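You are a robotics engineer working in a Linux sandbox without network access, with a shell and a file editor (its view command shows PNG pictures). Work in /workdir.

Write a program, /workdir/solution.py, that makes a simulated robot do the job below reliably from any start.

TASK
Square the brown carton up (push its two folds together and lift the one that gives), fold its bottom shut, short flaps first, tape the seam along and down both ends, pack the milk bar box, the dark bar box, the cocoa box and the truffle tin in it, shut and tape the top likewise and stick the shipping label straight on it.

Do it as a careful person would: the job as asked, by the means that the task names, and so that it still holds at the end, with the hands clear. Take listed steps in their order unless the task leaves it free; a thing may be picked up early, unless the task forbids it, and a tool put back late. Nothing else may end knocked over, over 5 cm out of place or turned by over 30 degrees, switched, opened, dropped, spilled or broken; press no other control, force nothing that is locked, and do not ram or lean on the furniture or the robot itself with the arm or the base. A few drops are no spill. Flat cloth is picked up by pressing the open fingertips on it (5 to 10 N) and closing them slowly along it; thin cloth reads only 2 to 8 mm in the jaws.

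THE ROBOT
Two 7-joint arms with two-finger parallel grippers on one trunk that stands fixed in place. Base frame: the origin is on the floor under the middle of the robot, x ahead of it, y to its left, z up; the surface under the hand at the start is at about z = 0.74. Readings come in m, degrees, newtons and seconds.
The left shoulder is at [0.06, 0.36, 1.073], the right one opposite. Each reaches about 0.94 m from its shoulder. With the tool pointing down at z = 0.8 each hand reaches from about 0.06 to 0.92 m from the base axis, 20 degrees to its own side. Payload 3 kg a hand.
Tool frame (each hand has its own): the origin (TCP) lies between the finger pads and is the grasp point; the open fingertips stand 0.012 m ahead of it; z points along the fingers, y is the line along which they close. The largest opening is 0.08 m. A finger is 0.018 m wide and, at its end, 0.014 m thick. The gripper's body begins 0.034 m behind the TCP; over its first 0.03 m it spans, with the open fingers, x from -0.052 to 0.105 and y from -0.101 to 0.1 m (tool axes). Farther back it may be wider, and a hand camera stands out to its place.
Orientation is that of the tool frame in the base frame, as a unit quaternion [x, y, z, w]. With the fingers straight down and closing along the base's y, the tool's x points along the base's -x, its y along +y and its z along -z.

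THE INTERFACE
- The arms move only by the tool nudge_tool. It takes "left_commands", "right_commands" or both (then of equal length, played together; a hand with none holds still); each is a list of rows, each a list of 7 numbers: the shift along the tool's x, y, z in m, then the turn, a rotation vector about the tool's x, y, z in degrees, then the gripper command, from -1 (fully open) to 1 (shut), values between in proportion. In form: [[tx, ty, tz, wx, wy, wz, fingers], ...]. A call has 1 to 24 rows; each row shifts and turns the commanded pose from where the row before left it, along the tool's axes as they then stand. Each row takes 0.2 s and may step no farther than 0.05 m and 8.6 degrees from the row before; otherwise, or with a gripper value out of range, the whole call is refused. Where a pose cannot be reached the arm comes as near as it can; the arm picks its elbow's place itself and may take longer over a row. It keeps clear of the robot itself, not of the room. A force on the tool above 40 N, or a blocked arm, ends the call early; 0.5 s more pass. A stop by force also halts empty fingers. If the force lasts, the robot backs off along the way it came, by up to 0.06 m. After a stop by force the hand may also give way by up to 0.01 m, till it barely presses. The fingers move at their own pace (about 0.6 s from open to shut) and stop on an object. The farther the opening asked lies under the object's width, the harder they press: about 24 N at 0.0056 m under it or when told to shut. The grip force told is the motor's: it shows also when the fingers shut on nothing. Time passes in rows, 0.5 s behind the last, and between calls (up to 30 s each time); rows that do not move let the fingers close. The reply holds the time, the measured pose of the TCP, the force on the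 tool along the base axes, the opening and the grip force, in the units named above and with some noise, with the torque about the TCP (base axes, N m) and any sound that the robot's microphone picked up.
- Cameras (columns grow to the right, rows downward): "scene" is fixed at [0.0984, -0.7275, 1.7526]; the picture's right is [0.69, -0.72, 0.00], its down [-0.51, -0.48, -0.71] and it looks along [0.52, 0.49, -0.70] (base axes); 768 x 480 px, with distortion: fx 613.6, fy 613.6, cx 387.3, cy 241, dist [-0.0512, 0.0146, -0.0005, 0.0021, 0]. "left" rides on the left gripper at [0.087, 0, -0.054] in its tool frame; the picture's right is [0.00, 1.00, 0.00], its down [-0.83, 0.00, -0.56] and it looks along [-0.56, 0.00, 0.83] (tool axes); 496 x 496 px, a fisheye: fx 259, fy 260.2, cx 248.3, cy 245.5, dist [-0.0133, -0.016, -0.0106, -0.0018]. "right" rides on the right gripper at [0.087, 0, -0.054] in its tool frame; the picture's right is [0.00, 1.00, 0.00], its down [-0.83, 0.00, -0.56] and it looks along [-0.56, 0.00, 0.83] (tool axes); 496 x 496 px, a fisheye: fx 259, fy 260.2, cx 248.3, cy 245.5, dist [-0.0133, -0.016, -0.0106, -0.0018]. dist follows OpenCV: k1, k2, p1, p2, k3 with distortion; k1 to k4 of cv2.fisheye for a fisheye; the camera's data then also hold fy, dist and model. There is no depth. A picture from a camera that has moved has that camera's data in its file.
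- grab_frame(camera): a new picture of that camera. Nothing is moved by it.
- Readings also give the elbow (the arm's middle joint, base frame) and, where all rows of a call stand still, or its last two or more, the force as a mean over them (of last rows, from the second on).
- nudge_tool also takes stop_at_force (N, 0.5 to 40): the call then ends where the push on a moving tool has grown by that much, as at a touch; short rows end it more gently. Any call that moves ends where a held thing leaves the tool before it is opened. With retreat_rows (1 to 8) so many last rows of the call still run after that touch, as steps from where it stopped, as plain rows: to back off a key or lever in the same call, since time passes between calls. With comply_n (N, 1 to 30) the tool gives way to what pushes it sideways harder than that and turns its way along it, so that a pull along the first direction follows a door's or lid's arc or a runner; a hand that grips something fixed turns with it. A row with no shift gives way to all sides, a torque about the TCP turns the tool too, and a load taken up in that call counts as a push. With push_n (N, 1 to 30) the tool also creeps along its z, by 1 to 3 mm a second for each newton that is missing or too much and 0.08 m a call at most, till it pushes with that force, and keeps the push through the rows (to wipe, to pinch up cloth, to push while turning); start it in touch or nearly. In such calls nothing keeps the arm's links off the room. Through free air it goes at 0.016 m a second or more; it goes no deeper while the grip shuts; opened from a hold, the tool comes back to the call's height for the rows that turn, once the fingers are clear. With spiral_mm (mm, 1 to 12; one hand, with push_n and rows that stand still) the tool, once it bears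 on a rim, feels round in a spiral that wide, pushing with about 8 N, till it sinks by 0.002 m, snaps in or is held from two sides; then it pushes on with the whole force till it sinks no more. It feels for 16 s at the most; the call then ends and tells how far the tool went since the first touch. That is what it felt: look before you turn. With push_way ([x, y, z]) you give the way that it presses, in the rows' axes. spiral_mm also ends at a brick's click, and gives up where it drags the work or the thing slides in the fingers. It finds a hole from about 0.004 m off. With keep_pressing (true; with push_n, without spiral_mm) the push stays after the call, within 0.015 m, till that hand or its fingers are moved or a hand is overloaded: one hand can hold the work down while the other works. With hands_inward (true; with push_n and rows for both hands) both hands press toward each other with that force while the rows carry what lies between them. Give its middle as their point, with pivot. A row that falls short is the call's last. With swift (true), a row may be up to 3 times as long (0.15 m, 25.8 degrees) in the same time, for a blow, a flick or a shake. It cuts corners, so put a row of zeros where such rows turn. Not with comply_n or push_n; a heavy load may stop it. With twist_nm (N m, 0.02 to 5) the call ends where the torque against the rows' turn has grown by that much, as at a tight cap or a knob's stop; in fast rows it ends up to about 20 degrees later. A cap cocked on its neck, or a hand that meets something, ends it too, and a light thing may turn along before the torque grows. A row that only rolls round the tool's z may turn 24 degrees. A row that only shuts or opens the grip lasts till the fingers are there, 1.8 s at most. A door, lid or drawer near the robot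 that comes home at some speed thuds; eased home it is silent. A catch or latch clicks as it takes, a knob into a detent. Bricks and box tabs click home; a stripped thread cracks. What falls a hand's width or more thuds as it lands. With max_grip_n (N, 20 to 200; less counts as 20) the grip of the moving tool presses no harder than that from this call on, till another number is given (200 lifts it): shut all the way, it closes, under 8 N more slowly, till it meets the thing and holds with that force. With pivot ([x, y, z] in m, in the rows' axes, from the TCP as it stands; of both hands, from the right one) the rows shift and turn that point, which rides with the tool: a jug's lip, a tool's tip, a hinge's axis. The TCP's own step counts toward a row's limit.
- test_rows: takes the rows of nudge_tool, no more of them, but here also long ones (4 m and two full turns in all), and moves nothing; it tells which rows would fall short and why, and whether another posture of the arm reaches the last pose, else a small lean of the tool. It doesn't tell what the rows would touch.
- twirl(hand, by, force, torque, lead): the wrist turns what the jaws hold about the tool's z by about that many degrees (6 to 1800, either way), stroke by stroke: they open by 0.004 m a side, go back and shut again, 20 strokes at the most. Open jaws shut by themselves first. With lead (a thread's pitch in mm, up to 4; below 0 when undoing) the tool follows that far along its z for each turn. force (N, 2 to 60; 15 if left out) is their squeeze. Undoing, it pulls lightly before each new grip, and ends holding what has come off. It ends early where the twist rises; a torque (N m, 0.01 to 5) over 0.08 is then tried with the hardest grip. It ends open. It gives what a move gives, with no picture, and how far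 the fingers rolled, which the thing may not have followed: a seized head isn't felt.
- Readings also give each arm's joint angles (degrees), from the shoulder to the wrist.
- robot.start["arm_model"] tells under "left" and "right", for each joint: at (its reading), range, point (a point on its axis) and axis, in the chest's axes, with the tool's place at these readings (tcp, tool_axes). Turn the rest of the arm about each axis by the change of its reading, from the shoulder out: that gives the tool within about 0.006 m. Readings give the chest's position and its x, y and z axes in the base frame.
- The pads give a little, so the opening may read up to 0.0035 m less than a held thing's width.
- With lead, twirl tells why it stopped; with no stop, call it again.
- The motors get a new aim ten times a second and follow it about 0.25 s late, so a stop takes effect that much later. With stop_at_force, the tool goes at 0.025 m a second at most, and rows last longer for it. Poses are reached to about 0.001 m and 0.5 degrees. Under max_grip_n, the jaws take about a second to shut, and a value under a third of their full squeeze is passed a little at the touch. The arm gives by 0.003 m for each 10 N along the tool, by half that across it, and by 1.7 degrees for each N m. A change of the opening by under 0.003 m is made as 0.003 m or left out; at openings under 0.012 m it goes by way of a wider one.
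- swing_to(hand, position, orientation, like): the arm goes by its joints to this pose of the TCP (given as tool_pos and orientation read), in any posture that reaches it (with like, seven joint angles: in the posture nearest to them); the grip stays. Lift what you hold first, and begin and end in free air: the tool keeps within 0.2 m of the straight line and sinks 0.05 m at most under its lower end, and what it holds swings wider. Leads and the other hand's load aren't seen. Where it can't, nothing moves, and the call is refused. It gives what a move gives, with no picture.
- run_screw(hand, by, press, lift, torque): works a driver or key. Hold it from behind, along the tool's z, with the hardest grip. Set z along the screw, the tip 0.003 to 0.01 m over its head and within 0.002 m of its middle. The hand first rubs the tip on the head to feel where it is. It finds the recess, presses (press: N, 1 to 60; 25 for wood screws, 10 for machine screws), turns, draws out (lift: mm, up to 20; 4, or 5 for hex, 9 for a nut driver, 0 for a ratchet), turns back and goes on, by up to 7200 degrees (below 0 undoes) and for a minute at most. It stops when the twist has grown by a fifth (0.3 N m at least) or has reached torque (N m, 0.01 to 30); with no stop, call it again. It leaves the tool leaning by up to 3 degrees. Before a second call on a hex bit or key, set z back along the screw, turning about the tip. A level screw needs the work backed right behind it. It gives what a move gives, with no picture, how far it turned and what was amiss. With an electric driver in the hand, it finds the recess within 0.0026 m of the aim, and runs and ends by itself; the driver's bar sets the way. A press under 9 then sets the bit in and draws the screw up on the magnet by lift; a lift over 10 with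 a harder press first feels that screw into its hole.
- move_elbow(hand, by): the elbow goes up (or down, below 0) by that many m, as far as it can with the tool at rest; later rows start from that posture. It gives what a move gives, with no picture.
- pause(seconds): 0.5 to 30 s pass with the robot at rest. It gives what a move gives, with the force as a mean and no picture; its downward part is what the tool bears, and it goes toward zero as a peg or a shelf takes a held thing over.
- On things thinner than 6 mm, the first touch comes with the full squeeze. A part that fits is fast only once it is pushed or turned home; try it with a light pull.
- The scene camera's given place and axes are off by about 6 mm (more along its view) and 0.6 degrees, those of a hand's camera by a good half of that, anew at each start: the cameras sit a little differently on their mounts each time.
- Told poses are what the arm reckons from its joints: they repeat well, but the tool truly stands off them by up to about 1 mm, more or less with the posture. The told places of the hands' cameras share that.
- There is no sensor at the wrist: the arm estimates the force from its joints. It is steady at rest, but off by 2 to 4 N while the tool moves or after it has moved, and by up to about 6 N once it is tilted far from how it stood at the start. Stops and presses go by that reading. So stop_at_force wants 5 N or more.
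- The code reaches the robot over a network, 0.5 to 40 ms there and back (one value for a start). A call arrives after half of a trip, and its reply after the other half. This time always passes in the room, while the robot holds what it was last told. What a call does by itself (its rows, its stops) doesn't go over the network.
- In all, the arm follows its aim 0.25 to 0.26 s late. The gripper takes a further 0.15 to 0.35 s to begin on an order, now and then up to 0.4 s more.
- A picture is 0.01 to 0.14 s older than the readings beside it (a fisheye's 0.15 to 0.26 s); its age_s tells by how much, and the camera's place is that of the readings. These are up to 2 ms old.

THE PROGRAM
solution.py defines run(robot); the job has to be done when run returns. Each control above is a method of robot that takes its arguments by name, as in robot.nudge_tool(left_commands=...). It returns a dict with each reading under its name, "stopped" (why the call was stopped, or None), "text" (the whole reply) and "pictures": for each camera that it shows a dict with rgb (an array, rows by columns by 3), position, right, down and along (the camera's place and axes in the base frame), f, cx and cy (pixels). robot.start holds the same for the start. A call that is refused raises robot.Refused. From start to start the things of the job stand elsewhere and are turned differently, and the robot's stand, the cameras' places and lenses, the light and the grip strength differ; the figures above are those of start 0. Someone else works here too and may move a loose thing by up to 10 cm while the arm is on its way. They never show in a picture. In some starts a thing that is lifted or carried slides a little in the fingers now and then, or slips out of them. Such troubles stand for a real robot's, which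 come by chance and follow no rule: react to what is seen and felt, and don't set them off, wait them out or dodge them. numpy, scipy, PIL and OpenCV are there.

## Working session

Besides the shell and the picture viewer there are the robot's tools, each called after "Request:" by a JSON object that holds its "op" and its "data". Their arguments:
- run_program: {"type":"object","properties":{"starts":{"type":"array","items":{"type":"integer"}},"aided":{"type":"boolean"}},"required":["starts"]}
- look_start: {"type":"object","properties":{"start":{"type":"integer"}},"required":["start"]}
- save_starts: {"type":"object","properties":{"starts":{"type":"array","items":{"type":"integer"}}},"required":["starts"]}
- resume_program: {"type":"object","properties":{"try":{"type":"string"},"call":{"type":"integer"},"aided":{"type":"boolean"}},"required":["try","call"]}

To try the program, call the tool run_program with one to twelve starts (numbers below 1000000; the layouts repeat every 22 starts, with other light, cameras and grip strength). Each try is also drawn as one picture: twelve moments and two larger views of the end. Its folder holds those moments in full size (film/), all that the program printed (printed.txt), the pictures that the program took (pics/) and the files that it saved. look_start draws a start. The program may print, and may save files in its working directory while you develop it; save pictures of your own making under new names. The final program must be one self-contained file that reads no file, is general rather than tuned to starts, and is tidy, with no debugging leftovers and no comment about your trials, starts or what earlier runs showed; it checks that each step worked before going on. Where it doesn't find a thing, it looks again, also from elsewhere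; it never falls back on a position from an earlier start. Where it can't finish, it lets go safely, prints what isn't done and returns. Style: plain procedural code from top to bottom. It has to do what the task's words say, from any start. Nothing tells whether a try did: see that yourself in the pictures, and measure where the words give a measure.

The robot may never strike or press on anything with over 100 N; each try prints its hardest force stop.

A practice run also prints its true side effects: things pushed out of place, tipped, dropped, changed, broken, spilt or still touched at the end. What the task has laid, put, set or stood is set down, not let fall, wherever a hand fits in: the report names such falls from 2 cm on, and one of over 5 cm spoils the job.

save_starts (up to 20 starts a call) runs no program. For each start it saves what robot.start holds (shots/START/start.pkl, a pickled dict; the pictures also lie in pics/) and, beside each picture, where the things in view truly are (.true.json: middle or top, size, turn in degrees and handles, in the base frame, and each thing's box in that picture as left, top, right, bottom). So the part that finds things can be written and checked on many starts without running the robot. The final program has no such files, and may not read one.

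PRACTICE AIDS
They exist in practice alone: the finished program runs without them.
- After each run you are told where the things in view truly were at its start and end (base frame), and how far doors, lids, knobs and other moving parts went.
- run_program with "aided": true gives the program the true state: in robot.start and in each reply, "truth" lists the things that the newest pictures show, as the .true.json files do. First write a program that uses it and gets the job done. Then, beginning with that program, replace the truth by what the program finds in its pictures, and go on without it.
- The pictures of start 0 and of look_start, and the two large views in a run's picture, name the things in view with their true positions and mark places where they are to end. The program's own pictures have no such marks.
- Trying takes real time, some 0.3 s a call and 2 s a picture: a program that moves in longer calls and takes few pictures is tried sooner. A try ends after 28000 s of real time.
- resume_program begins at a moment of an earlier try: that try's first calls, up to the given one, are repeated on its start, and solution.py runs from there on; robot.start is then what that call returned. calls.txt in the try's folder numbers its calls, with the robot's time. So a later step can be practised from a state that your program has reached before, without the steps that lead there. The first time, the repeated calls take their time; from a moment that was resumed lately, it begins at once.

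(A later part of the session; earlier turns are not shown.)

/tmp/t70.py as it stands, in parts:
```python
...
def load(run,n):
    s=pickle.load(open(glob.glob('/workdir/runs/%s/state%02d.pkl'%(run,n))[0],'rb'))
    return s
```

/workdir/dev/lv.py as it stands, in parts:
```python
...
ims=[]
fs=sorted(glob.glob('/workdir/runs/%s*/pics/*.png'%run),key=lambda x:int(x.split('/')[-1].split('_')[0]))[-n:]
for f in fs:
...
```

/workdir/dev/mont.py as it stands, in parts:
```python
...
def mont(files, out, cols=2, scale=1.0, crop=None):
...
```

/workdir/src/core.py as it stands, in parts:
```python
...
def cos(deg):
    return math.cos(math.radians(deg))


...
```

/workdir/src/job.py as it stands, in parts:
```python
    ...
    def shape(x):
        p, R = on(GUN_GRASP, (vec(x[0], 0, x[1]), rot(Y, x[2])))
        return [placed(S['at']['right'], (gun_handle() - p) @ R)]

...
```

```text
truly, at the start (base frame, m): brown carton middle [0.674, -0.276, 0.742], turned -73.0 degrees; milk bar box middle [0.638, -0.048, 0.758], turned 84.0 degrees; brown carton inside top [0.631, -0.289, 0.818], turned -73.0 degrees; dark bar box middle [0.624, 0.053, 0.758], turned -14.0 degrees; cocoa box middle [0.665, 0.183, 0.758], turned -142.0 degrees; truffle tin middle [0.873, 0.094, 0.758], turned -27.0 degrees; shipping label middle [0.849, -0.039, 0.815], turned -99.0 degrees; brown carton left bottom flap middle [0.583, -0.267, 0.748], turned to 0.0 degrees (shut 90.0, open 0.0); brown carton front bottom flap middle [0.589, -0.302, 0.742], turned to 0.0 degrees (shut 90.0, open 0.0); brown carton back bottom flap middle [0.633, -0.445, 0.751], turned to 0.0 degrees (shut 90.0, open 0.0); brown carton left wall middle [0.664, -0.242, 0.748], turned to 2.0 degrees (shut 90.0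, open 0.0); brown carton back wall middle [0.718, -0.419, 0.751], turned to 178.0 degrees (shut 90.0, open 0.0); brown carton right bottom flap middle [0.647, -0.478, 0.744], turned to -0.0 degrees (shut 90.0, open 0.0); brown carton right wall middle [0.728, -0.453, 0.744], turned to 2.0 degrees (shut 90.0, open 0.0); brown carton left top flap middle [0.745, -0.217, 0.748], turned to 0.0 degrees (shut 90.0, open 0.0); brown carton front top flap middle [0.759, -0.25, 0.742], turned to 0.0 degrees (shut 90.0, open 0.0)
truly, at the end (base frame, m): brown carton middle [0.667, -0.274, 0.792], turned 162.0 degrees; shipping label middle [0.698, -0.167, 0.845], turned -108.0 degrees; brown carton front top flap middle [0.678, -0.238, 0.843], turned to 90.2 degrees (shut 90.0, open 0.0); brown carton right top flap middle [0.617, -0.176, 0.839], turned to 89.9 degrees (shut 90.0, open 0.0); brown carton back top flap middle [0.696, -0.162, 0.843], turned to 90.2 degrees (shut 90.0, open 0.0); brown carton left top flap middle [0.757, -0.224, 0.839], turned to 89.9 degrees (shut 90.0, open 0.0); brown carton right wall middle [0.58, -0.166, 0.792], turned to 87.5 degrees (shut 90.0, open 0.0); brown carton back wall middle [0.707, -0.126, 0.792], turned to 92.5 degrees (shut 90.0, open 0.0); brown carton left wall middle [0.794, -0.234, 0.792], turned to 87.5 degrees (shut 90.0, open 0.0)
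truly, parts that move: brown carton left bottom flap turns from 90 (shut) to 0 (open) degrees: 0 at the start, 0 to 122.3 on the way, 89.7 at the end; brown carton front bottom flap turns from 90 (shut) to 0 (open) degrees: 0 at the start, -61.8 to 90.3 on the way, 90 at the end; brown carton back bottom flap turns from 90 (shut) to 0 (open) degrees: 0 at the start, -61 to 90.3 on the way, 90 at the end; brown carton left wall turns from 90 (shut) to 0 (open) degrees: 2 at the start, 2 to 133.1 on the way, 87.5 at the end; brown carton back wall turns from 90 (shut) to 0 (open) degrees: 178 at the start, 46.9 to 178 on the way, 92.5 at the end; brown carton right bottom flap turns from 90 (shut) to 0 (open) degrees: -0 at the start, -0 to 129.7 on the way, 89.7 at the end; brown carton right wall turns from 90 (shut) to 0 (open) degrees: 2 at the start, 2 to 133.1 on the way, 87.5 at the end; brown carton left top flap turns from 90 (shut) to 0 (open) degrees: 0 at the start, -89.2 to 129.8 on the way, 89.9 at the end
tape_seam: a move was stopped: stopped in row 19 (right hand): the held thing left the tool; the commanded pose is now the measured one
The carton is packed, taped and labelled.

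start 99: the program ran to its end; ended at 1024 s after 607 calls; force stops 0; side effects: none; picture: runs/106_start99/film.png
truly, at the start (base frame, m): brown carton middle [0.724, -0.2, 0.742], turned -84.0 degrees; milk bar box middle [0.609, 0.029, 0.758], turned 110.0 degrees; brown carton inside top [0.679, -0.204, 0.818], turned -84.0 degrees; dark bar box middle [0.73, 0.03, 0.758], turned 166.0 degrees; cocoa box middle [0.711, 0.191, 0.758], turned 106.0 degrees; truffle tin middle [0.608, 0.157, 0.758], turned -12.0 degrees; shipping label middle [0.909, 0.049, 0.815], turned -90.0 degrees; brown carton left bottom flap middle [0.636, -0.173, 0.748], turned to 0.0 degrees (shut 90.0, open 0.0); brown carton front bottom flap middle [0.635, -0.208, 0.742], turned to 0.0 degrees (shut 90.0, open 0.0); brown carton back bottom flap middle [0.65, -0.358, 0.751], turned to 0.0 degrees (shut 90.0, open 0.0); brown carton left wall middle [0.72, -0.165, 0.748], turned to 2.0 degrees (shut 90.0, open 0.0); brown carton right bottom flap middle [0.658, -0.392, 0.744], turned to -0.0 degrees (shut 90.0, open 0.0); brown carton back wall middle [0.739, -0.349, 0.751], turned to 178.0 degrees (shut 90.0, open 0.0); brown carton right wall middle [0.742, -0.384, 0.744], turned to 2.0 degrees (shut 90.0, open 0.0); brown carton left top flap middle [0.805, -0.156, 0.748], turned to 0.0 degrees (shut 90.0, open 0.0); brown carton front top flap middle [0.812, -0.191, 0.742], turned to 0.0 degrees (shut 90.0, open 0.0)
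truly, at the end (base frame, m): brown carton middle [0.665, -0.272, 0.792], turned 161.0 degrees; shipping label middle [0.702, -0.165, 0.845], turned -108.0 degrees; brown carton front top flap middle [0.678, -0.236, 0.843], turned to 90.2 degrees (shut 90.0, open 0.0); brown carton right top flap middle [0.619, -0.173, 0.839], turned to 89.9 degrees (shut 90.0, open 0.0); brown carton back top flap middle [0.699, -0.161, 0.843], turned to 90.2 degrees (shut 90.0, open 0.0); brown carton left top flap middle [0.758, -0.223, 0.839], turned to 89.9 degrees (shut 90.0, open 0.0); brown carton right wall middle [0.582, -0.162, 0.792], turned to 88.1 degrees (shut 90.0, open 0.0); brown carton back wall middle [0.711, -0.125, 0.792], turned to 91.9 degrees (shut 90.0, open 0.0); brown carton front bottom flap middle [0.678, -0.236, 0.742], turned to 90.0 degrees (shut 90.0, open 0.0); brown carton left wall middle [0.794, -0.235, 0.792], turned to 88.1 degrees (shut 90.0, open 0.0)
truly, parts that move: brown carton left bottom flap turns from 90 (shut) to 0 (open) degrees: 0 at the start, -0.8 to 123.5 on the way, 89.7 at the end; brown carton front bottom flap turns from 90 (shut) to 0 (open) degrees: 0 at the start, -61.8 to 90.3 on the way, 90 at the end; brown carton back bottom flap turns from 90 (shut) to 0 (open) degrees: 0 at the start, -62.3 to 90.3 on the way, 90 at the end; brown carton left wall turns from 90 (shut) to 0 (open) degrees: 2 at the start, 2 to 134.9 on the way, 88.1 at the end; brown carton right bottom flap turns from 90 (shut) to 0 (open) degrees: -0 at the start, -0 to 129.9 on the way, 89.7 at the end; brown carton back wall turns from 90 (shut) to 0 (open) degrees: 178 at the start, 45.1 to 178 on the way, 91.9 at the end; brown carton right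 wall turns from 90 (shut) to 0 (open) degrees: 2 at the start, 2 to 134.9 on the way, 88.1 at the end; brown carton left top flap turns from 90 (shut) to 0 (open) degrees: 0 at the start, -88.2 to 130.1 on the way, 89.9 at the end
The carton is packed, taped and labelled.

start 100: the program ran to its end; ended at 1099 s after 655 calls; force stops 0; side effects: none; picture: runs/106_start100/film.png
truly, at the start (base frame, m): brown carton middle [0.732, -0.157, 0.742], turned -94.0 degrees; milk bar box middle [0.641, 0.049, 0.758], turned 100.0 degrees; brown carton inside top [0.687, -0.154, 0.818], turned -94.0 degrees; dark bar box middle [0.76, 0.071, 0.758], turned 165.0 degrees; cocoa box middle [0.837, 0.226, 0.758], turned -38.0 degrees; truffle tin middle [0.71, 0.228, 0.758], turned -72.0 degrees; shipping label middle [0.88, 0.1, 0.815], turned -90.0 degrees; brown carton front bottom flap middle [0.643, -0.15, 0.742], turned to 0.0 degrees (shut 90.0, open 0.0); brown carton left bottom flap middle [0.65, -0.116, 0.748], turned to 0.0 degrees (shut 90.0, open 0.0); brown carton back bottom flap middle [0.632, -0.3, 0.751], turned to 0.0 degrees (shut 90.0, open 0.0); brown carton left wall middle [0.734, -0.122, 0.748], turned to 2.0 degrees (shut 90.0, open 0.0); brown carton back wall middle [0.721, -0.306, 0.751], turned to 178.0 degrees (shut 90.0, open 0.0); brown carton left top flap middle [0.819, -0.128, 0.748], turned to 0.0 degrees (shut 90.0, open 0.0); brown carton front top flap middle [0.82, -0.164, 0.742], turned to 0.0 degrees (shut 90.0, open 0.0); brown carton back top flap middle [0.809, -0.313, 0.751], turned to 0.0 degrees (shut 90.0, open 0.0)
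truly, at the end (base frame, m): brown carton middle [0.664, -0.272, 0.792], turned 161.0 degrees; shipping label middle [0.698, -0.164, 0.845], turned -109.0 degrees; brown carton front top flap middle [0.677, -0.236, 0.843], turned to 90.2 degrees (shut 90.0, open 0.0); brown carton right top flap middle [0.617, -0.173, 0.839], turned to 89.9 degrees (shut 90.0, open 0.0); brown carton back top flap middle [0.696, -0.161, 0.843], turned to 90.2 degrees (shut 90.0, open 0.0); brown carton right wall middle [0.581, -0.161, 0.792], turned to 87.5 degrees (shut 90.0, open 0.0); brown carton back wall middle [0.708, -0.125, 0.792], turned to 92.5 degrees (shut 90.0, open 0.0); brown carton left wall middle [0.792, -0.235, 0.792], turned to 87.5 degrees (shut 90.0, open 0.0)
truly, parts that move: brown carton front bottom flap turns from 90 (shut) to 0 (open) degrees: 0 at the start, -62.2 to 90.3 on the way, 90 at the end; brown carton left bottom flap turns from 90 (shut) to 0 (open) degrees: 0 at the start, 0 to 122.2 on the way, 89.7 at the end; brown carton back bottom flap turns from 90 (shut) to 0 (open) degrees: 0 at the start, -61.6 to 90.3 on the way, 90 at the end; brown carton left wall turns from 90 (shut) to 0 (open) degrees: 2 at the start, 2 to 134.3 on the way, 87.5 at the end; brown carton back wall turns from 90 (shut) to 0 (open) degrees: 178 at the start, 45.7 to 178 on the way, 92.5 at the end; brown carton left top flap turns from 90 (shut) to 0 (open) degrees: 0 at the start, -89.3 to 129.9 on the way, 89.9 at the end; brown carton front top flap turns from 90 (shut) to 0 (open) degrees: 0 at the start, -79.9 to 90.3 on the way, 90.2 at the end; brown carton back top flap turns from 90 (shut) to 0 (open) degrees: 0 at the start, -60.8 to 90.3 on the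 way, 90.2 at the end
pack: a move was stopped: stopped in row 4 (left hand): the held thing left the tool; the commanded pose is now the measured one
The carton is packed, taped and labelled.

start 101: the program ran to its end; ended at 1180 s after 682 calls; force stops 0; side effects: none; picture: runs/106_start101/film.png
truly, at the start (base frame, m): brown carton middle [0.718, -0.19, 0.742], turned -106.0 degrees; milk bar box middle [0.666, 0.006, 0.758], turned -111.0 degrees; brown carton inside top [0.675, -0.177, 0.818], turned -106.0 degrees; dark bar box middle [0.763, 0.044, 0.758], turned 103.0 degrees; cocoa box middle [0.75, 0.247, 0.758], turned 126.0 degrees; truffle tin middle [0.639, 0.156, 0.758], turned 87.0 degrees; shipping label middle [0.875, 0.068, 0.815], turned -121.0 degrees; brown carton back bottom flap middle [0.591, -0.309, 0.751], turned to 0.0 degrees (shut 90.0, open 0.0); brown carton back wall middle [0.676, -0.334, 0.751], turned to 178.0 degrees (shut 90.0, open 0.0); brown carton right bottom flap middle [0.585, -0.344, 0.744], turned to -0.0 degrees (shut 90.0, open 0.0); brown carton front bottom flap middle [0.633, -0.165, 0.742], turned to 0.0 degrees (shut 90.0, open 0.0); brown carton left bottom flap middle [0.646, -0.132, 0.748], turned to 0.0 degrees (shut 90.0, open 0.0); brown carton right wall middle [0.666, -0.368, 0.744], turned to 2.0 degrees (shut 90.0, open 0.0); brown carton left wall middle [0.728, -0.156, 0.748], turned to 2.0 degrees (shut 90.0, open 0.0); brown carton back top flap middle [0.761, -0.359, 0.751], turned to 0.0 degrees (shut 90.0, open 0.0); brown carton right top flap middle [0.748, -0.391, 0.744], turned to -0.0 degrees (shut 90.0, open 0.0)
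truly, at the end (base frame, m): brown carton middle [0.665, -0.272, 0.792], turned 161.0 degrees; shipping label middle [0.694, -0.161, 0.845], turned -109.0 degrees; brown carton front top flap middle [0.677, -0.236, 0.843], turned to 90.2 degrees (shut 90.0, open 0.0); brown carton right top flap middle [0.617, -0.174, 0.839], turned to 89.9 degrees (shut 90.0, open 0.0); brown carton back top flap middle [0.696, -0.161, 0.843], turned to 90.2 degrees (shut 90.0, open 0.0); brown carton left top flap middle [0.756, -0.224, 0.839], turned to 89.9 degrees (shut 90.0, open 0.0); brown carton right wall middle [0.581, -0.163, 0.792], turned to 87.5 degrees (shut 90.0, open 0.0); brown carton back wall middle [0.708, -0.125, 0.792], turned to 92.5 degrees (shut 90.0, open 0.0); brown carton left wall middle [0.793, -0.234, 0.792], turned to 87.5 degrees (shut 90.0, open 0.0)
truly, parts that move: brown carton back bottom flap turns from 90 (shut) to 0 (open) degrees: 0 at the start, -61.9 to 90.3 on the way, 90 at the end; brown carton back wall turns from 90 (shut) to 0 (open) degrees: 178 at the start, 45.5 to 178 on the way, 92.5 at the end; brown carton right bottom flap turns from 90 (shut) to 0 (open) degrees: -0 at the start, -0 to 130.9 on the way, 89.7 at the end; brown carton front bottom flap turns from 90 (shut) to 0 (open) degrees: 0 at the start, -61.8 to 90.3 on the way, 90 at the end; brown carton left bottom flap turns from 90 (shut) to 0 (open) degrees: 0 at the start, 0 to 123 on the way, 89.7 at the end; brown carton right wall turns from 90 (shut) to 0 (open) degrees: 2 at the start, 2 to 134.5 on the way, 87.5 at the end; brown carton left wall turns from 90 (shut) to 0 (open) degrees: 2 at the start, 2 to 134.5 on the way, 87.5 at the end; brown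 carton back top flap turns from 90 (shut) to 0 (open) degrees: 0 at the start, -61.6 to 90.3 on the way, 90.2 at the end
tape_seam: a move was stopped: stopped in row 10 (right hand): the held thing left the tool; the commanded pose is now the measured one
tape_seam: a move was stopped: stopped in row 5 (right hand): the held thing left the tool; the commanded pose is now the measured one
The carton is packed, taped and labelled.

start 102: the program ran to its end; ended at 1086 s after 634 calls; force stops 0; side effects: none; picture: runs/106_start102/film.png
truly, at the start (base frame, m): brown carton middle [0.672, -0.282, 0.742], turned -57.0 degrees; milk bar box middle [0.676, -0.032, 0.758], turned -86.0 degrees; brown carton inside top [0.634, -0.307, 0.818], turned -57.0 degrees; dark bar box middle [0.762, 0.002, 0.758], turned 98.0 degrees; cocoa box middle [0.817, 0.198, 0.758], turned 51.0 degrees; truffle tin middle [0.679, 0.141, 0.758], turned -85.0 degrees; shipping label middle [0.863, 0.006, 0.815], turned -106.0 degrees; brown carton left bottom flap middle [0.581, -0.3, 0.748], turned to 0.0 degrees (shut 90.0, open 0.0); brown carton front bottom flap middle [0.597, -0.331, 0.742], turned to 0.0 degrees (shut 90.0, open 0.0); brown carton left wall middle [0.652, -0.253, 0.748], turned to 2.0 degrees (shut 90.0, open 0.0); brown carton back bottom flap middle [0.68, -0.456, 0.751], turned to 0.0 degrees (shut 90.0, open 0.0); brown carton back wall middle [0.754, -0.407, 0.751], turned to 178.0 degrees (shut 90.0, open 0.0); brown carton left top flap middle [0.723, -0.206, 0.748], turned to 0.0 degrees (shut 90.0, open 0.0); brown carton front top flap middle [0.746, -0.233, 0.742], turned to 0.0 degrees (shut 90.0, open 0.0); brown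 carton back top flap middle [0.828, -0.358, 0.751], turned to 0.0 degrees (shut 90.0, open 0.0); red tape gun middle [0.743, -0.636, 0.769], turned -1.0 degrees
truly, at the end (base frame, m): brown carton middle [0.662, -0.271, 0.792], turned 161.0 degrees; shipping label middle [0.698, -0.167, 0.845], turned -109.0 degrees; brown carton front top flap middle [0.675, -0.234, 0.843], turned to 90.2 degrees (shut 90.0, open 0.0); brown carton right top flap middle [0.615, -0.172, 0.839], turned to 89.9 degrees (shut 90.0, open 0.0); brown carton back top flap middle [0.694, -0.159, 0.843], turned to 90.2 degrees (shut 90.0, open 0.0); brown carton right wall middle [0.578, -0.161, 0.792], turned to 87.5 degrees (shut 90.0, open 0.0); brown carton back wall middle [0.706, -0.123, 0.792], turned to 92.5 degrees (shut 90.0, open 0.0)
truly, parts that move: brown carton left bottom flap turns from 90 (shut) to 0 (open) degrees: 0 at the start, 0 to 123.2 on the way, 89.7 at the end; brown carton front bottom flap turns from 90 (shut) to 0 (open) degrees: 0 at the start, -61.1 to 90.3 on the way, 90 at the end; brown carton left wall turns from 90 (shut) to 0 (open) degrees: 2 at the start, 2 to 134.1 on the way, 87.5 at the end; brown carton back bottom flap turns from 90 (shut) to 0 (open) degrees: 0 at the start, -62 to 90.3 on the way, 90 at the end; brown carton back wall turns from 90 (shut) to 0 (open) degrees: 178 at the start, 45.9 to 178 on the way, 92.5 at the end; brown carton left top flap turns from 90 (shut) to 0 (open) degrees: 0 at the start, -89 to 130.9 on the way, 89.9 at the end; brown carton front top flap turns from 90 (shut) to 0 (open) degrees: 0 at the start, -79.3 to 90.3 on the way, 90.2 at the end; brown carton back top flap turns from 90 (shut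) to 0 (open) degrees: 0 at the start, -61.6 to 90.3 on the way, 90.2 at the end
The carton is packed, taped and labelled.

start 103: the program ran to its end; ended at 1275 s after 741 calls; force stops 0; side effects: none; picture: runs/106_start103/film.png
truly, at the start (base frame, m): brown carton middle [0.733, -0.249, 0.742], turned -105.0 degrees; milk bar box middle [0.612, -0.054, 0.758], turned 168.0 degrees; brown carton inside top [0.69, -0.237, 0.818], turned -105.0 degrees; dark bar box middle [0.629, 0.101, 0.758], turned 88.0 degrees; cocoa box middle [0.759, 0.147, 0.758], turned 29.0 degrees; truffle tin middle [0.753, 0.037, 0.758], turned 132.0 degrees; shipping label middle [0.858, -0.004, 0.815], turned -89.0 degrees; brown carton front bottom flap middle [0.647, -0.225, 0.742], turned to 0.0 degrees (shut 90.0, open 0.0); brown carton back bottom flap middle [0.608, -0.37, 0.751], turned to 0.0 degrees (shut 90.0, open 0.0); brown carton left bottom flap middle [0.66, -0.192, 0.748], turned to 0.0 degrees (shut 90.0, open 0.0); brown carton right bottom flap middle [0.602, -0.404, 0.744], turned to -0.0 degrees (shut 90.0, open 0.0); brown carton left wall middle [0.742, -0.215, 0.748], turned to 2.0 degrees (shut 90.0, open 0.0); brown carton back wall middle [0.693, -0.393, 0.751], turned to 178.0 degrees (shut 90.0, open 0.0); brown carton right wall middle [0.684, -0.427, 0.744], turned to 2.0 degrees (shut 90.0, open 0.0); label feeder middle [0.884, -0.004, 0.777], turned -89.0 degrees; brown carton left top flap middle [0.824, -0.237, 0.748], turned to 0.0 degrees (shut 90.0, open 0.0)
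truly, at the end (base frame, m): brown carton middle [0.669, -0.278, 0.792], turned 163.0 degrees; shipping label middle [0.691, -0.169, 0.845], turned -107.0 degrees; brown carton front top flap middle [0.68, -0.241, 0.843], turned to 90.1 degrees (shut 90.0, open 0.0); brown carton right top flap middle [0.618, -0.18, 0.839], turned to 89.8 degrees (shut 90.0, open 0.0); brown carton back top flap middle [0.696, -0.165, 0.843], turned to 90.1 degrees (shut 90.0, open 0.0); brown carton left top flap middle [0.758, -0.226, 0.839], turned to 89.8 degrees (shut 90.0, open 0.0); brown carton right wall middle [0.581, -0.171, 0.792], turned to 87.5 degrees (shut 90.0, open 0.0); brown carton back wall middle [0.707, -0.129, 0.792], turned to 92.5 degrees (shut 90.0, open 0.0); brown carton left wall middle [0.795, -0.235, 0.792], turned to 87.5 degrees (shut 90.0, open 0.0)
truly, parts that move: brown carton front bottom flap turns from 90 (shut) to 0 (open) degrees: 0 at the start, -61.9 to 90.3 on the way, 90 at the end; brown carton back bottom flap turns from 90 (shut) to 0 (open) degrees: 0 at the start, -61.9 to 90.3 on the way, 90 at the end; brown carton left bottom flap turns from 90 (shut) to 0 (open) degrees: 0 at the start, 0 to 122.9 on the way, 89.7 at the end; brown carton right bottom flap turns from 90 (shut) to 0 (open) degrees: -0 at the start, -0.1 to 129.6 on the way, 89.7 at the end; brown carton left wall turns from 90 (shut) to 0 (open) degrees: 2 at the start, 2 to 133.5 on the way, 87.5 at the end; brown carton back wall turns from 90 (shut) to 0 (open) degrees: 178 at the start, 46.5 to 178 on the way, 92.5 at the end; brown carton right wall turns from 90 (shut) to 0 (open) degrees: 2 at the start, 2 to 133.5 on the way, 87.5 at the end; brown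 carton left top flap turns from 90 (shut) to 0 (open) degrees: 0 at the start, -88.6 to 130.9 on the way, 89.8 at the end
tape_seam: the tape gun does not lie where it should
tape_seam: the tape gun has slid in the jaws
The carton is packed, taped and labelled.
```

View /workdir/runs/106_start96/film.png

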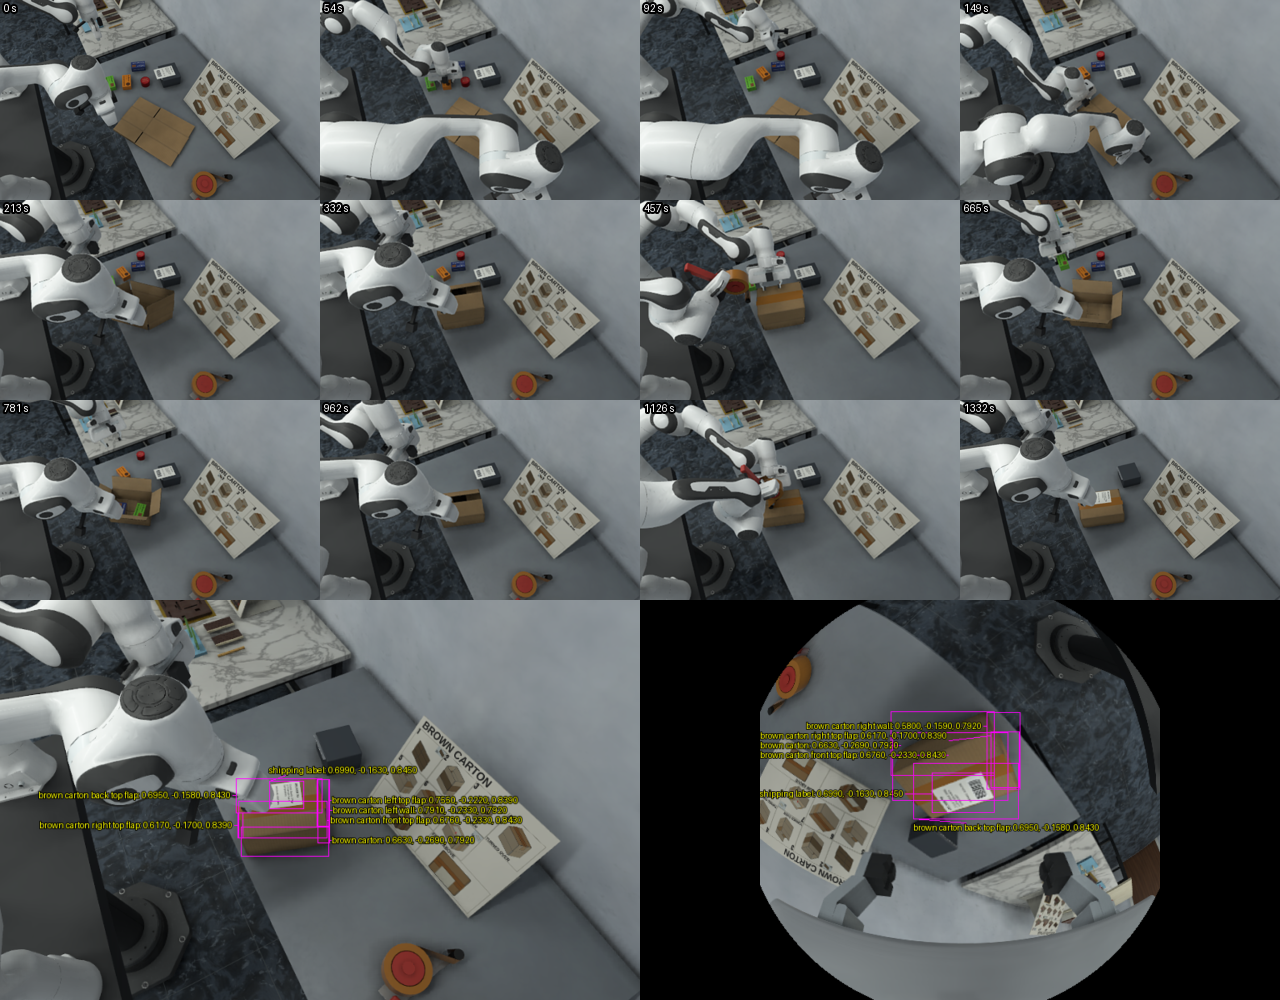

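```bash
cd /workdir; cp solution.py /tmp/solution_106.py; ls runs/106_start96 runs/106_start96/film; ls runs/106_start96/pics | wc -l; head -c 1500 runs/106_start96/calls.txt; grep -n -i "stop" runs/106_start108/calls.txt | head; ls dev
```

```text
runs/106_start96:
calls.txt
film
film.png
pics
printed.txt
solution.py

runs/106_start96/film:
00_0s.png
01_54s.png
02_92s.png
03_149s.png
04_213s.png
05_332s.png
06_457s.png
07_665s.png
08_781s.png
09_962s.png
10_1126s.png
11_1332s.png
222
1 1.0 s nudge_tool
2 2.9 s nudge_tool
3 3.9 s pause
4 4.0 s grab_frame
5 6.4 s nudge_tool
6 7.4 s pause
7 7.5 s grab_frame
8 11.6 s nudge_tool
9 12.7 s pause
10 12.7 s grab_frame
11 15.1 s nudge_tool
12 16.1 s pause
13 16.2 s grab_frame
14 18.0 s nudge_tool
15 19.0 s pause
16 19.1 s grab_frame
17 21.4 s nudge_tool
18 22.5 s pause
19 22.5 s grab_frame
20 26.7 s nudge_tool
21 27.7 s pause
22 27.8 s grab_frame
23 30.1 s nudge_tool
24 31.2 s pause
25 31.2 s grab_frame
26 36.4 s nudge_tool
27 38.5 s nudge_tool
28 39.6 s pause
29 39.6 s grab_frame
30 40.5 s nudge_tool
31 41.6 s nudge_tool
32 42.6 s pause
33 42.7 s grab_frame
34 47.2 s nudge_tool
35 48.3 s nudge_tool
36 49.4 s pause
37 49.4 s grab_frame
38 51.6 s nudge_tool
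39 53.5 s nudge_tool
40 55.2 s nudge_tool
41 57.5 s nudge_tool
42 59.4 s nudge_tool
43 61.2 s nudge_tool
44 63.0 s nudge_tool
45 64.1 s nudge_tool
46 64.9 s nudge_tool
47 67.8 s nudge_tool
48 68.9 s pause
49 68.9 s grab_frame
50 74.9 s nudge_tool
51 76.2 s nudge_tool
52 77.4 s nudge_tool
53 78.4 s pause
54 78.5 s grab_frame
55 80.7 s nudge_tool
56 82.4 s nudge_tool
57 83.5 s nudge_tool
58 86.0 s nudge_tool
59 87.3 s nudge_tool
60 89.1 s nudge_tool
61 90.8 s nudge_tool
62 92.0 s nudge_tool
63 92.8 s nudge_tool
64 98.1 s nudge_tool
65 100.7 s nudge_tool
66 101.8 s pause
67 101.8 s grab_frame
68 102.8 s nudge_tool
69 103.7 s nudge_tool
70 105.9 s nudge_tool
71 108.2 s nudge_tool
72 109.3 s pause
73 109.3 s grab_frame
74 110.4 s pause
75 110.4 s grab_frame
76 111.3 scam.py
e1.py
e10.py
e11.py
e12.py
e13.py
e14.py
e15.py
e16.py
e17.py
e18.py
e19.py
e2.py
e20.py
e21.py
e22.py
e23.py
e24.py
e25.py
e26.py
e27.py
e28.py
e29.py
e3.py
e30.py
e31.py
e32.py
e33.py
e34.py
e35.py
e36.py
e4.py
e5.py
e6.py
e7.py
e8.py
e9.py
gl.sh
k1.py
k2.py
k3.py
k4.py
k5.py
k6.py
k7.py
k8.py
k9.py
kin.py
lay.py
lg.sh
lib.py
lib0.py
lib1.py
lv.py
mont.py
sumry.sh
sv.py
vt.py
```

```bash
cd /workdir; cat > dev/endm.py <<'EOF'
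import sys,glob,json,os
import numpy as np, cv2
run=sys.argv[1]
tiles=[]
for d in sorted(glob.glob('/workdir/runs/%s_start*'%run),key=lambda s:int(s.split('start')[-1])):
    pics=sorted(glob.glob(d+'/pics/*.png'),key=lambda s:int(os.path.basename(s).split('_')[0]))
    row=[]
    for p in pics[-2:]:
        im=cv2.imread(p); h,w=im.shape[:2]
        c=im[h//2-85:h//2+85,w//2-105:w//2+105]
        c=cv2.resize(c,None,fx=1.5,fy=1.5,interpolation=cv2.INTER_CUBIC)
        c=np.clip(c*(150/np.percentile(c,80)),0,255).astype(np.uint8)
        cv2.putText(c,d.split('start')[-1],(4,16),0,0.55,(0,255,255),2)
        row.append(c)
    tiles.append(np.hstack(row))
while len(tiles)%3: tiles.append(tiles[0]*0)
cv2.imwrite('/tmp/endm.png',np.vstack([np.hstack(tiles[i:i+3]) for i in range(0,len(tiles),3)]))
EOF
python3 dev/endm.py 106
```

```text
(no output)
```

View /tmp/endm.png

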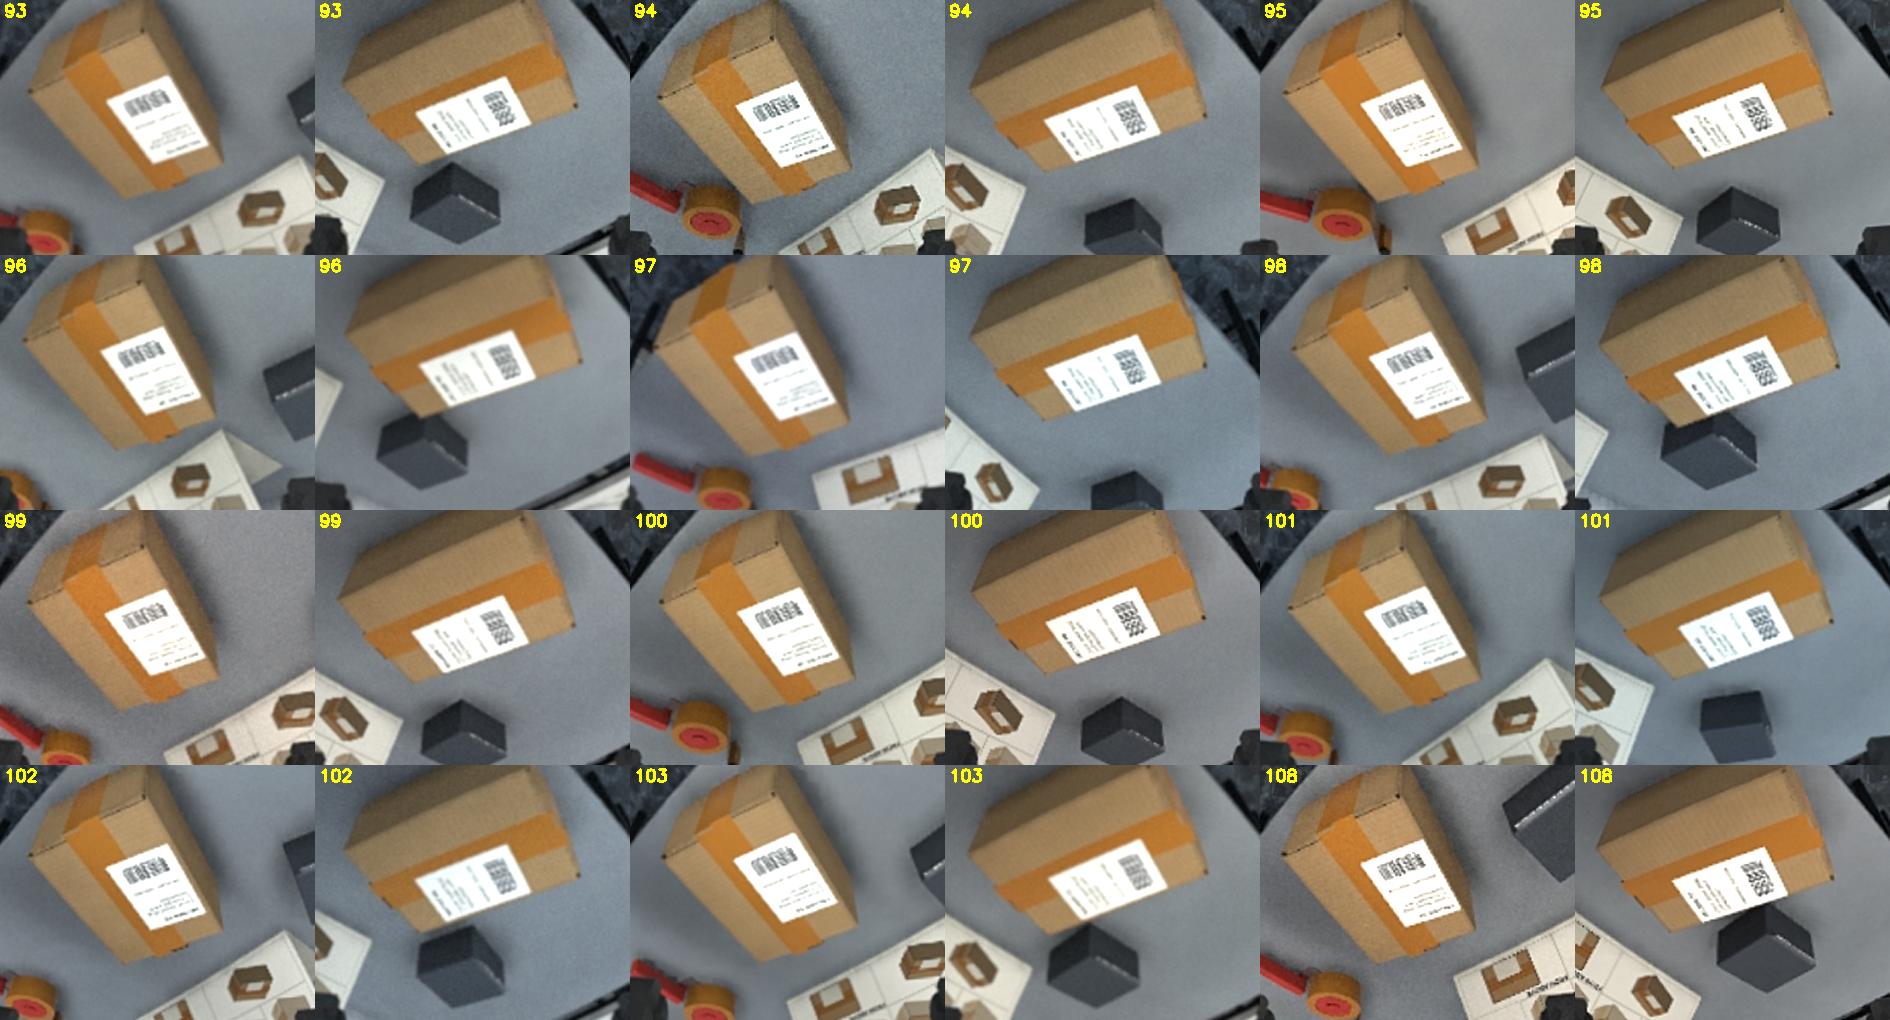

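```bash
cd /workdir; ls runs/106_start96/pics | tr '\n' ' ' | sed 's/[0-9]*_[a-z]*\.json //g'; echo; grep -n grab_frame runs/106_start96/calls.txt | awk '{print NR": "$0}' | sed -n 52,95p; cat dev/mont.py
```

```text
000_left.png 000_right.png 000_scene.png 004_right.png 008_right.png 012_right.png 015_right.png 019_left.png 022_left.png 026_left.png 029_left.png 034_right.png 039_left.png 044_left.png 059_left.png 065_left.png 082_left.png 090_left.png 092_right.png 107_left.png 109_right.png 115_left.png 117_right.png 135_left.png 137_right.png 155_left.png 157_right.png 180_left.png 182_right.png 197_left.png 200_right.png 219_left.png 221_right.png 225_right.png 229_right.png 242_left.png 244_right.png 248_right.png 253_right.png 265_left.png 319_right.png 326_left.png 328_right.png 331_left.png 350_left.png 352_right.png 355_left.png 375_left.png 377_right.png 389_left.png 391_right.png 395_left.png 399_left.png 403_left.png 407_left.png 420_left.png 424_left.png 428_left.png 441_left.png 447_left.png 449_right.png 453_left.png 468_left.png 470_right.png 474_left.png 479_left.png 493_left.png 499_left.png 501_right.png 505_left.png 510_left.png 523_left.png 529_left.png 531_right.png 535_left.png 540_left.png 558_left.png 565_left.png 567_right.png 579_left.png 581_right.png 596_left.png 598_right.png 615_left.png 618_right.png 622_right.png 626_right.png 638_left.png 640_right.png 644_right.png 648_right.png 661_left.png 663_right.png 667_right.png 671_right.png 682_right.png 686_right.png 697_left.png 748_left.png 750_right.png 754_right.png 759_right.png 770_right.png 774_right.png 786_right.png 792_left.png 794_right.png 797_left.png 801_left.png 834_left.png 836_right.png 
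52: 360:360 629.4 s grab_frame
53: 372:372 650.5 s grab_frame
54: 376:376 653.2 s grab_frame
55: 380:380 659.3 s grab_frame
56: 392:392 680.5 s grab_frame
57: 398:398 688.6 s grab_frame
58: 400:400 689.8 s grab_frame
59: 404:404 694.1 s grab_frame
60: 418:418 717.5 s grab_frame
61: 420:420 718.6 s grab_frame
62: 424:424 722.9 s grab_frame
63: 429:429 734.1 s grab_frame
64: 442:442 762.5 s grab_frame
65: 448:448 771.5 s grab_frame
66: 450:450 772.6 s grab_frame
67: 454:454 777.0 s grab_frame
68: 458:458 783.6 s grab_frame
69: 471:471 803.5 s grab_frame
70: 477:477 812.6 s grab_frame
71: 479:479 813.7 s grab_frame
72: 483:483 818.0 s grab_frame
73: 487:487 826.1 s grab_frame
74: 505:505 859.2 s grab_frame
75: 511:511 868.1 s grab_frame
76: 513:513 869.2 s grab_frame
77: 525:525 895.6 s grab_frame
78: 527:527 896.7 s grab_frame
79: 541:541 922.7 s grab_frame
80: 543:543 923.8 s grab_frame
81: 560:560 960.8 s grab_frame
82: 562:562 961.9 s grab_frame
83: 566:566 966.3 s grab_frame
84: 570:570 972.1 s grab_frame
85: 582:582 991.7 s grab_frame
86: 584:584 992.8 s grab_frame
87: 588:588 997.2 s grab_frame
88: 592:592 1003.6 s grab_frame
89: 604:604 1024.4 s grab_frame
90: 606:606 1025.5 s grab_frame
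91: 610:610 1030.7 s grab_frame
92: 614:614 1038.0 s grab_frame
93: 625:625 1059.4 s grab_frame
94: 629:629 1065.0 s grab_frame
95: 639:639 1082.8 s grab_frame
import sys, cv2, numpy as np
def mont(files, out, cols=2, scale=1.0, crop=None):
    ims=[]
    for f in files:
        im=cv2.imread(f) if isinstance(f,str) else f
        if crop: im=im[crop[1]:crop[3],crop[0]:crop[2]]
        im=cv2.resize(im,None,fx=scale,fy=scale,interpolation=cv2.INTER_CUBIC if scale>1 else cv2.INTER_AREA)
        if isinstance(f,str): cv2.putText(im,f.split('/')[-1][:-4],(5,16),cv2.FONT_HERSHEY_SIMPLEX,0.5,(0,255,255),1)
        ims.append(im)
    H=max(i.shape[0] for i in ims); W=max(i.shape[1] for i in ims)
    rows=(len(ims)+cols-1)//cols
    m=np.zeros((rows*H,cols*W,3),np.uint8)
    for k,im in enumerate(ims):
        m[(k//cols)*H:(k//cols)*H+im.shape[0],(k%cols)*W:(k%cols)*W+im.shape[1]]=im
    cv2.imwrite(out,m)
if __name__=='__main__':
    mont(sys.argv[3:], '/workdir/pics/m.png', int(sys.argv[1]), float(sys.argv[2]))
```

```bash
cd /workdir/runs/106_start96/pics; python3 /workdir/dev/mont.py 4 2.0 441_left.png; python3 - <<'EOF'
import sys; sys.path.insert(0,'/workdir/dev')
from mont import mont
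mont(['420_left.png','441_left.png','468_left.png','493_left.png','505_left.png','510_left.png','523_left.png','558_left.png'],'/workdir/pics/m.png',4,1.6,(100,100,400,400))
EOF
sed -n 455,515p ../calls.txt | tr '\n' ';'
```

```text
455 780.6 s nudge_tool;456 782.5 s nudge_tool;457 783.6 s pause;458 783.6 s grab_frame;459 785.8 s nudge_tool;460 787.6 s nudge_tool;461 788.9 s nudge_tool;462 790.7 s nudge_tool;463 792.8 s nudge_tool;464 794.6 s nudge_tool;465 796.4 s nudge_tool;466 797.6 s nudge_tool;467 799.3 s nudge_tool;468 801.1 s nudge_tool;469 802.4 s nudge_tool;470 803.5 s pause;471 803.5 s grab_frame;472 804.3 s nudge_tool;473 806.7 s nudge_tool;474 810.4 s nudge_tool;475 811.5 s nudge_tool;476 812.6 s pause;477 812.6 s grab_frame;478 813.7 s pause;479 813.7 s grab_frame;480 814.8 s nudge_tool;481 817.0 s nudge_tool;482 818.0 s pause;483 818.0 s grab_frame;484 822.9 s nudge_tool;485 825.0 s nudge_tool;486 826.0 s pause;487 826.1 s grab_frame;488 828.3 s nudge_tool;489 830.0 s nudge_tool;490 831.4 s nudge_tool;491 836.9 s nudge_tool;492 838.0 s nudge_tool;493 840.2 s nudge_tool;494 842.0 s nudge_tool;495 844.3 s nudge_tool;496 845.4 s nudge_tool;497 847.3 s nudge_tool;498 849.0 s nudge_tool;499 852.2 s nudge_tool;500 853.3 s nudge_tool;501 855.1 s nudge_tool;502 857.0 s nudge_tool;503 858.1 s nudge_tool;504 859.2 s pause;505 859.2 s grab_frame;506 860.0 s nudge_tool;507 862.4 s nudge_tool;508 866.1 s nudge_tool;509 867.0 s nudge_tool;510 868.1 s pause;511 868.1 s grab_frame;512 869.2 s pause;513 869.2 s grab_frame;514 873.0 s nudge_tool;515 874.2 s nudge_tool;
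```

View /workdir/pics/m.png

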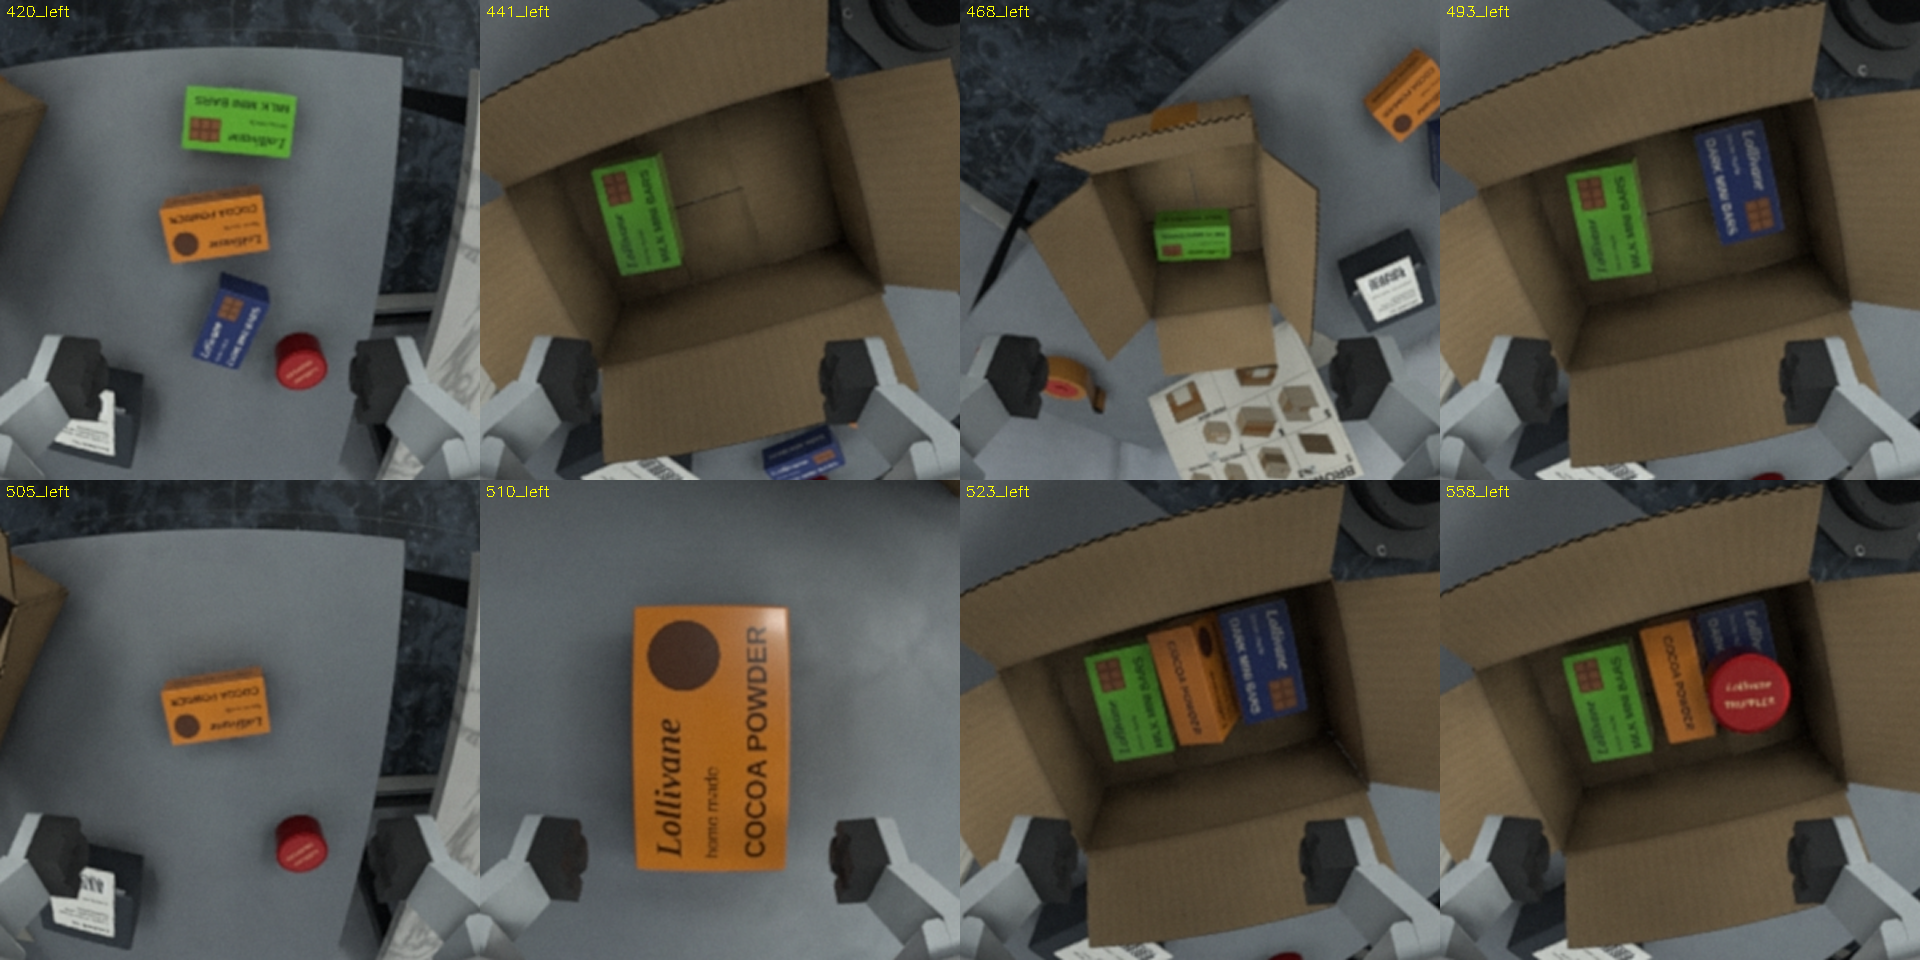

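```bash
cd /workdir; cat > dev/inside.py <<'EOF'
import sys,glob,json,os
import numpy as np, cv2
sys.path.insert(0,'/workdir/dev')
from mont import mont
run=sys.argv[1]; which=[int(a) for a in sys.argv[2].split(',')]
tiles=[]
for d in sorted(glob.glob('/workdir/runs/%s_start*'%run),key=lambda s:int(s.split('start')[-1])):
    got=[]
    for p in sorted(glob.glob(d+'/pics/*_left.png'),key=lambda s:int(os.path.basename(s).split('_')[0])):
        j=json.load(open(p[:-4]+'.json'))
        al=np.array(j['along']); pos=np.array(j['position'])
        if abs(al[2]+np.cos(np.radians(20)))<0.006 and pos[1]<-0.15 and pos[2]<1.1: got.append(p)
    print(d.split('/')[-1],[os.path.basename(g) for g in got])
    for w in which:
        im=cv2.imread(got[w])[140:330,140:370]
        im=np.clip(im*(130/np.percentile(im,80)),0,255).astype(np.uint8)
        im=cv2.resize(im,None,fx=1.35,fy=1.35,interpolation=cv2.INTER_CUBIC)
        cv2.putText(im,d.split('start')[-1],(4,16),0,0.55,(0,255,255),2)
        tiles.append(im)
mont(tiles,'/workdir/pics/m.png',6)
EOF
python3 dev/inside.py 106 -3,-1
```

```text
106_start93 ['399_left.png', '429_left.png', '458_left.png', '487_left.png']
106_start94 ['511_left.png', '541_left.png', '573_left.png', '607_left.png']
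106_start95 ['406_left.png', '435_left.png', '465_left.png', '494_left.png']
106_start96 ['441_left.png', '493_left.png', '523_left.png', '558_left.png']
106_start97 ['456_left.png', '487_left.png', '538_left.png', '571_left.png', '598_left.png']
106_start98 ['406_left.png', '439_left.png', '470_left.png', '501_left.png']
106_start99 ['386_left.png', '417_left.png', '448_left.png', '478_left.png']
106_start100 ['405_left.png', '438_left.png', '470_left.png', '503_left.png', '530_left.png']
106_start101 ['467_left.png', '499_left.png', '529_left.png', '558_left.png']
106_start102 ['420_left.png', '449_left.png', '479_left.png', '509_left.png']
106_start103 ['386_left.png', '415_left.png', '446_left.png', '478_left.png']
106_start108 ['463_left.png', '493_left.png', '522_left.png', '556_left.png', '583_left.png']
```

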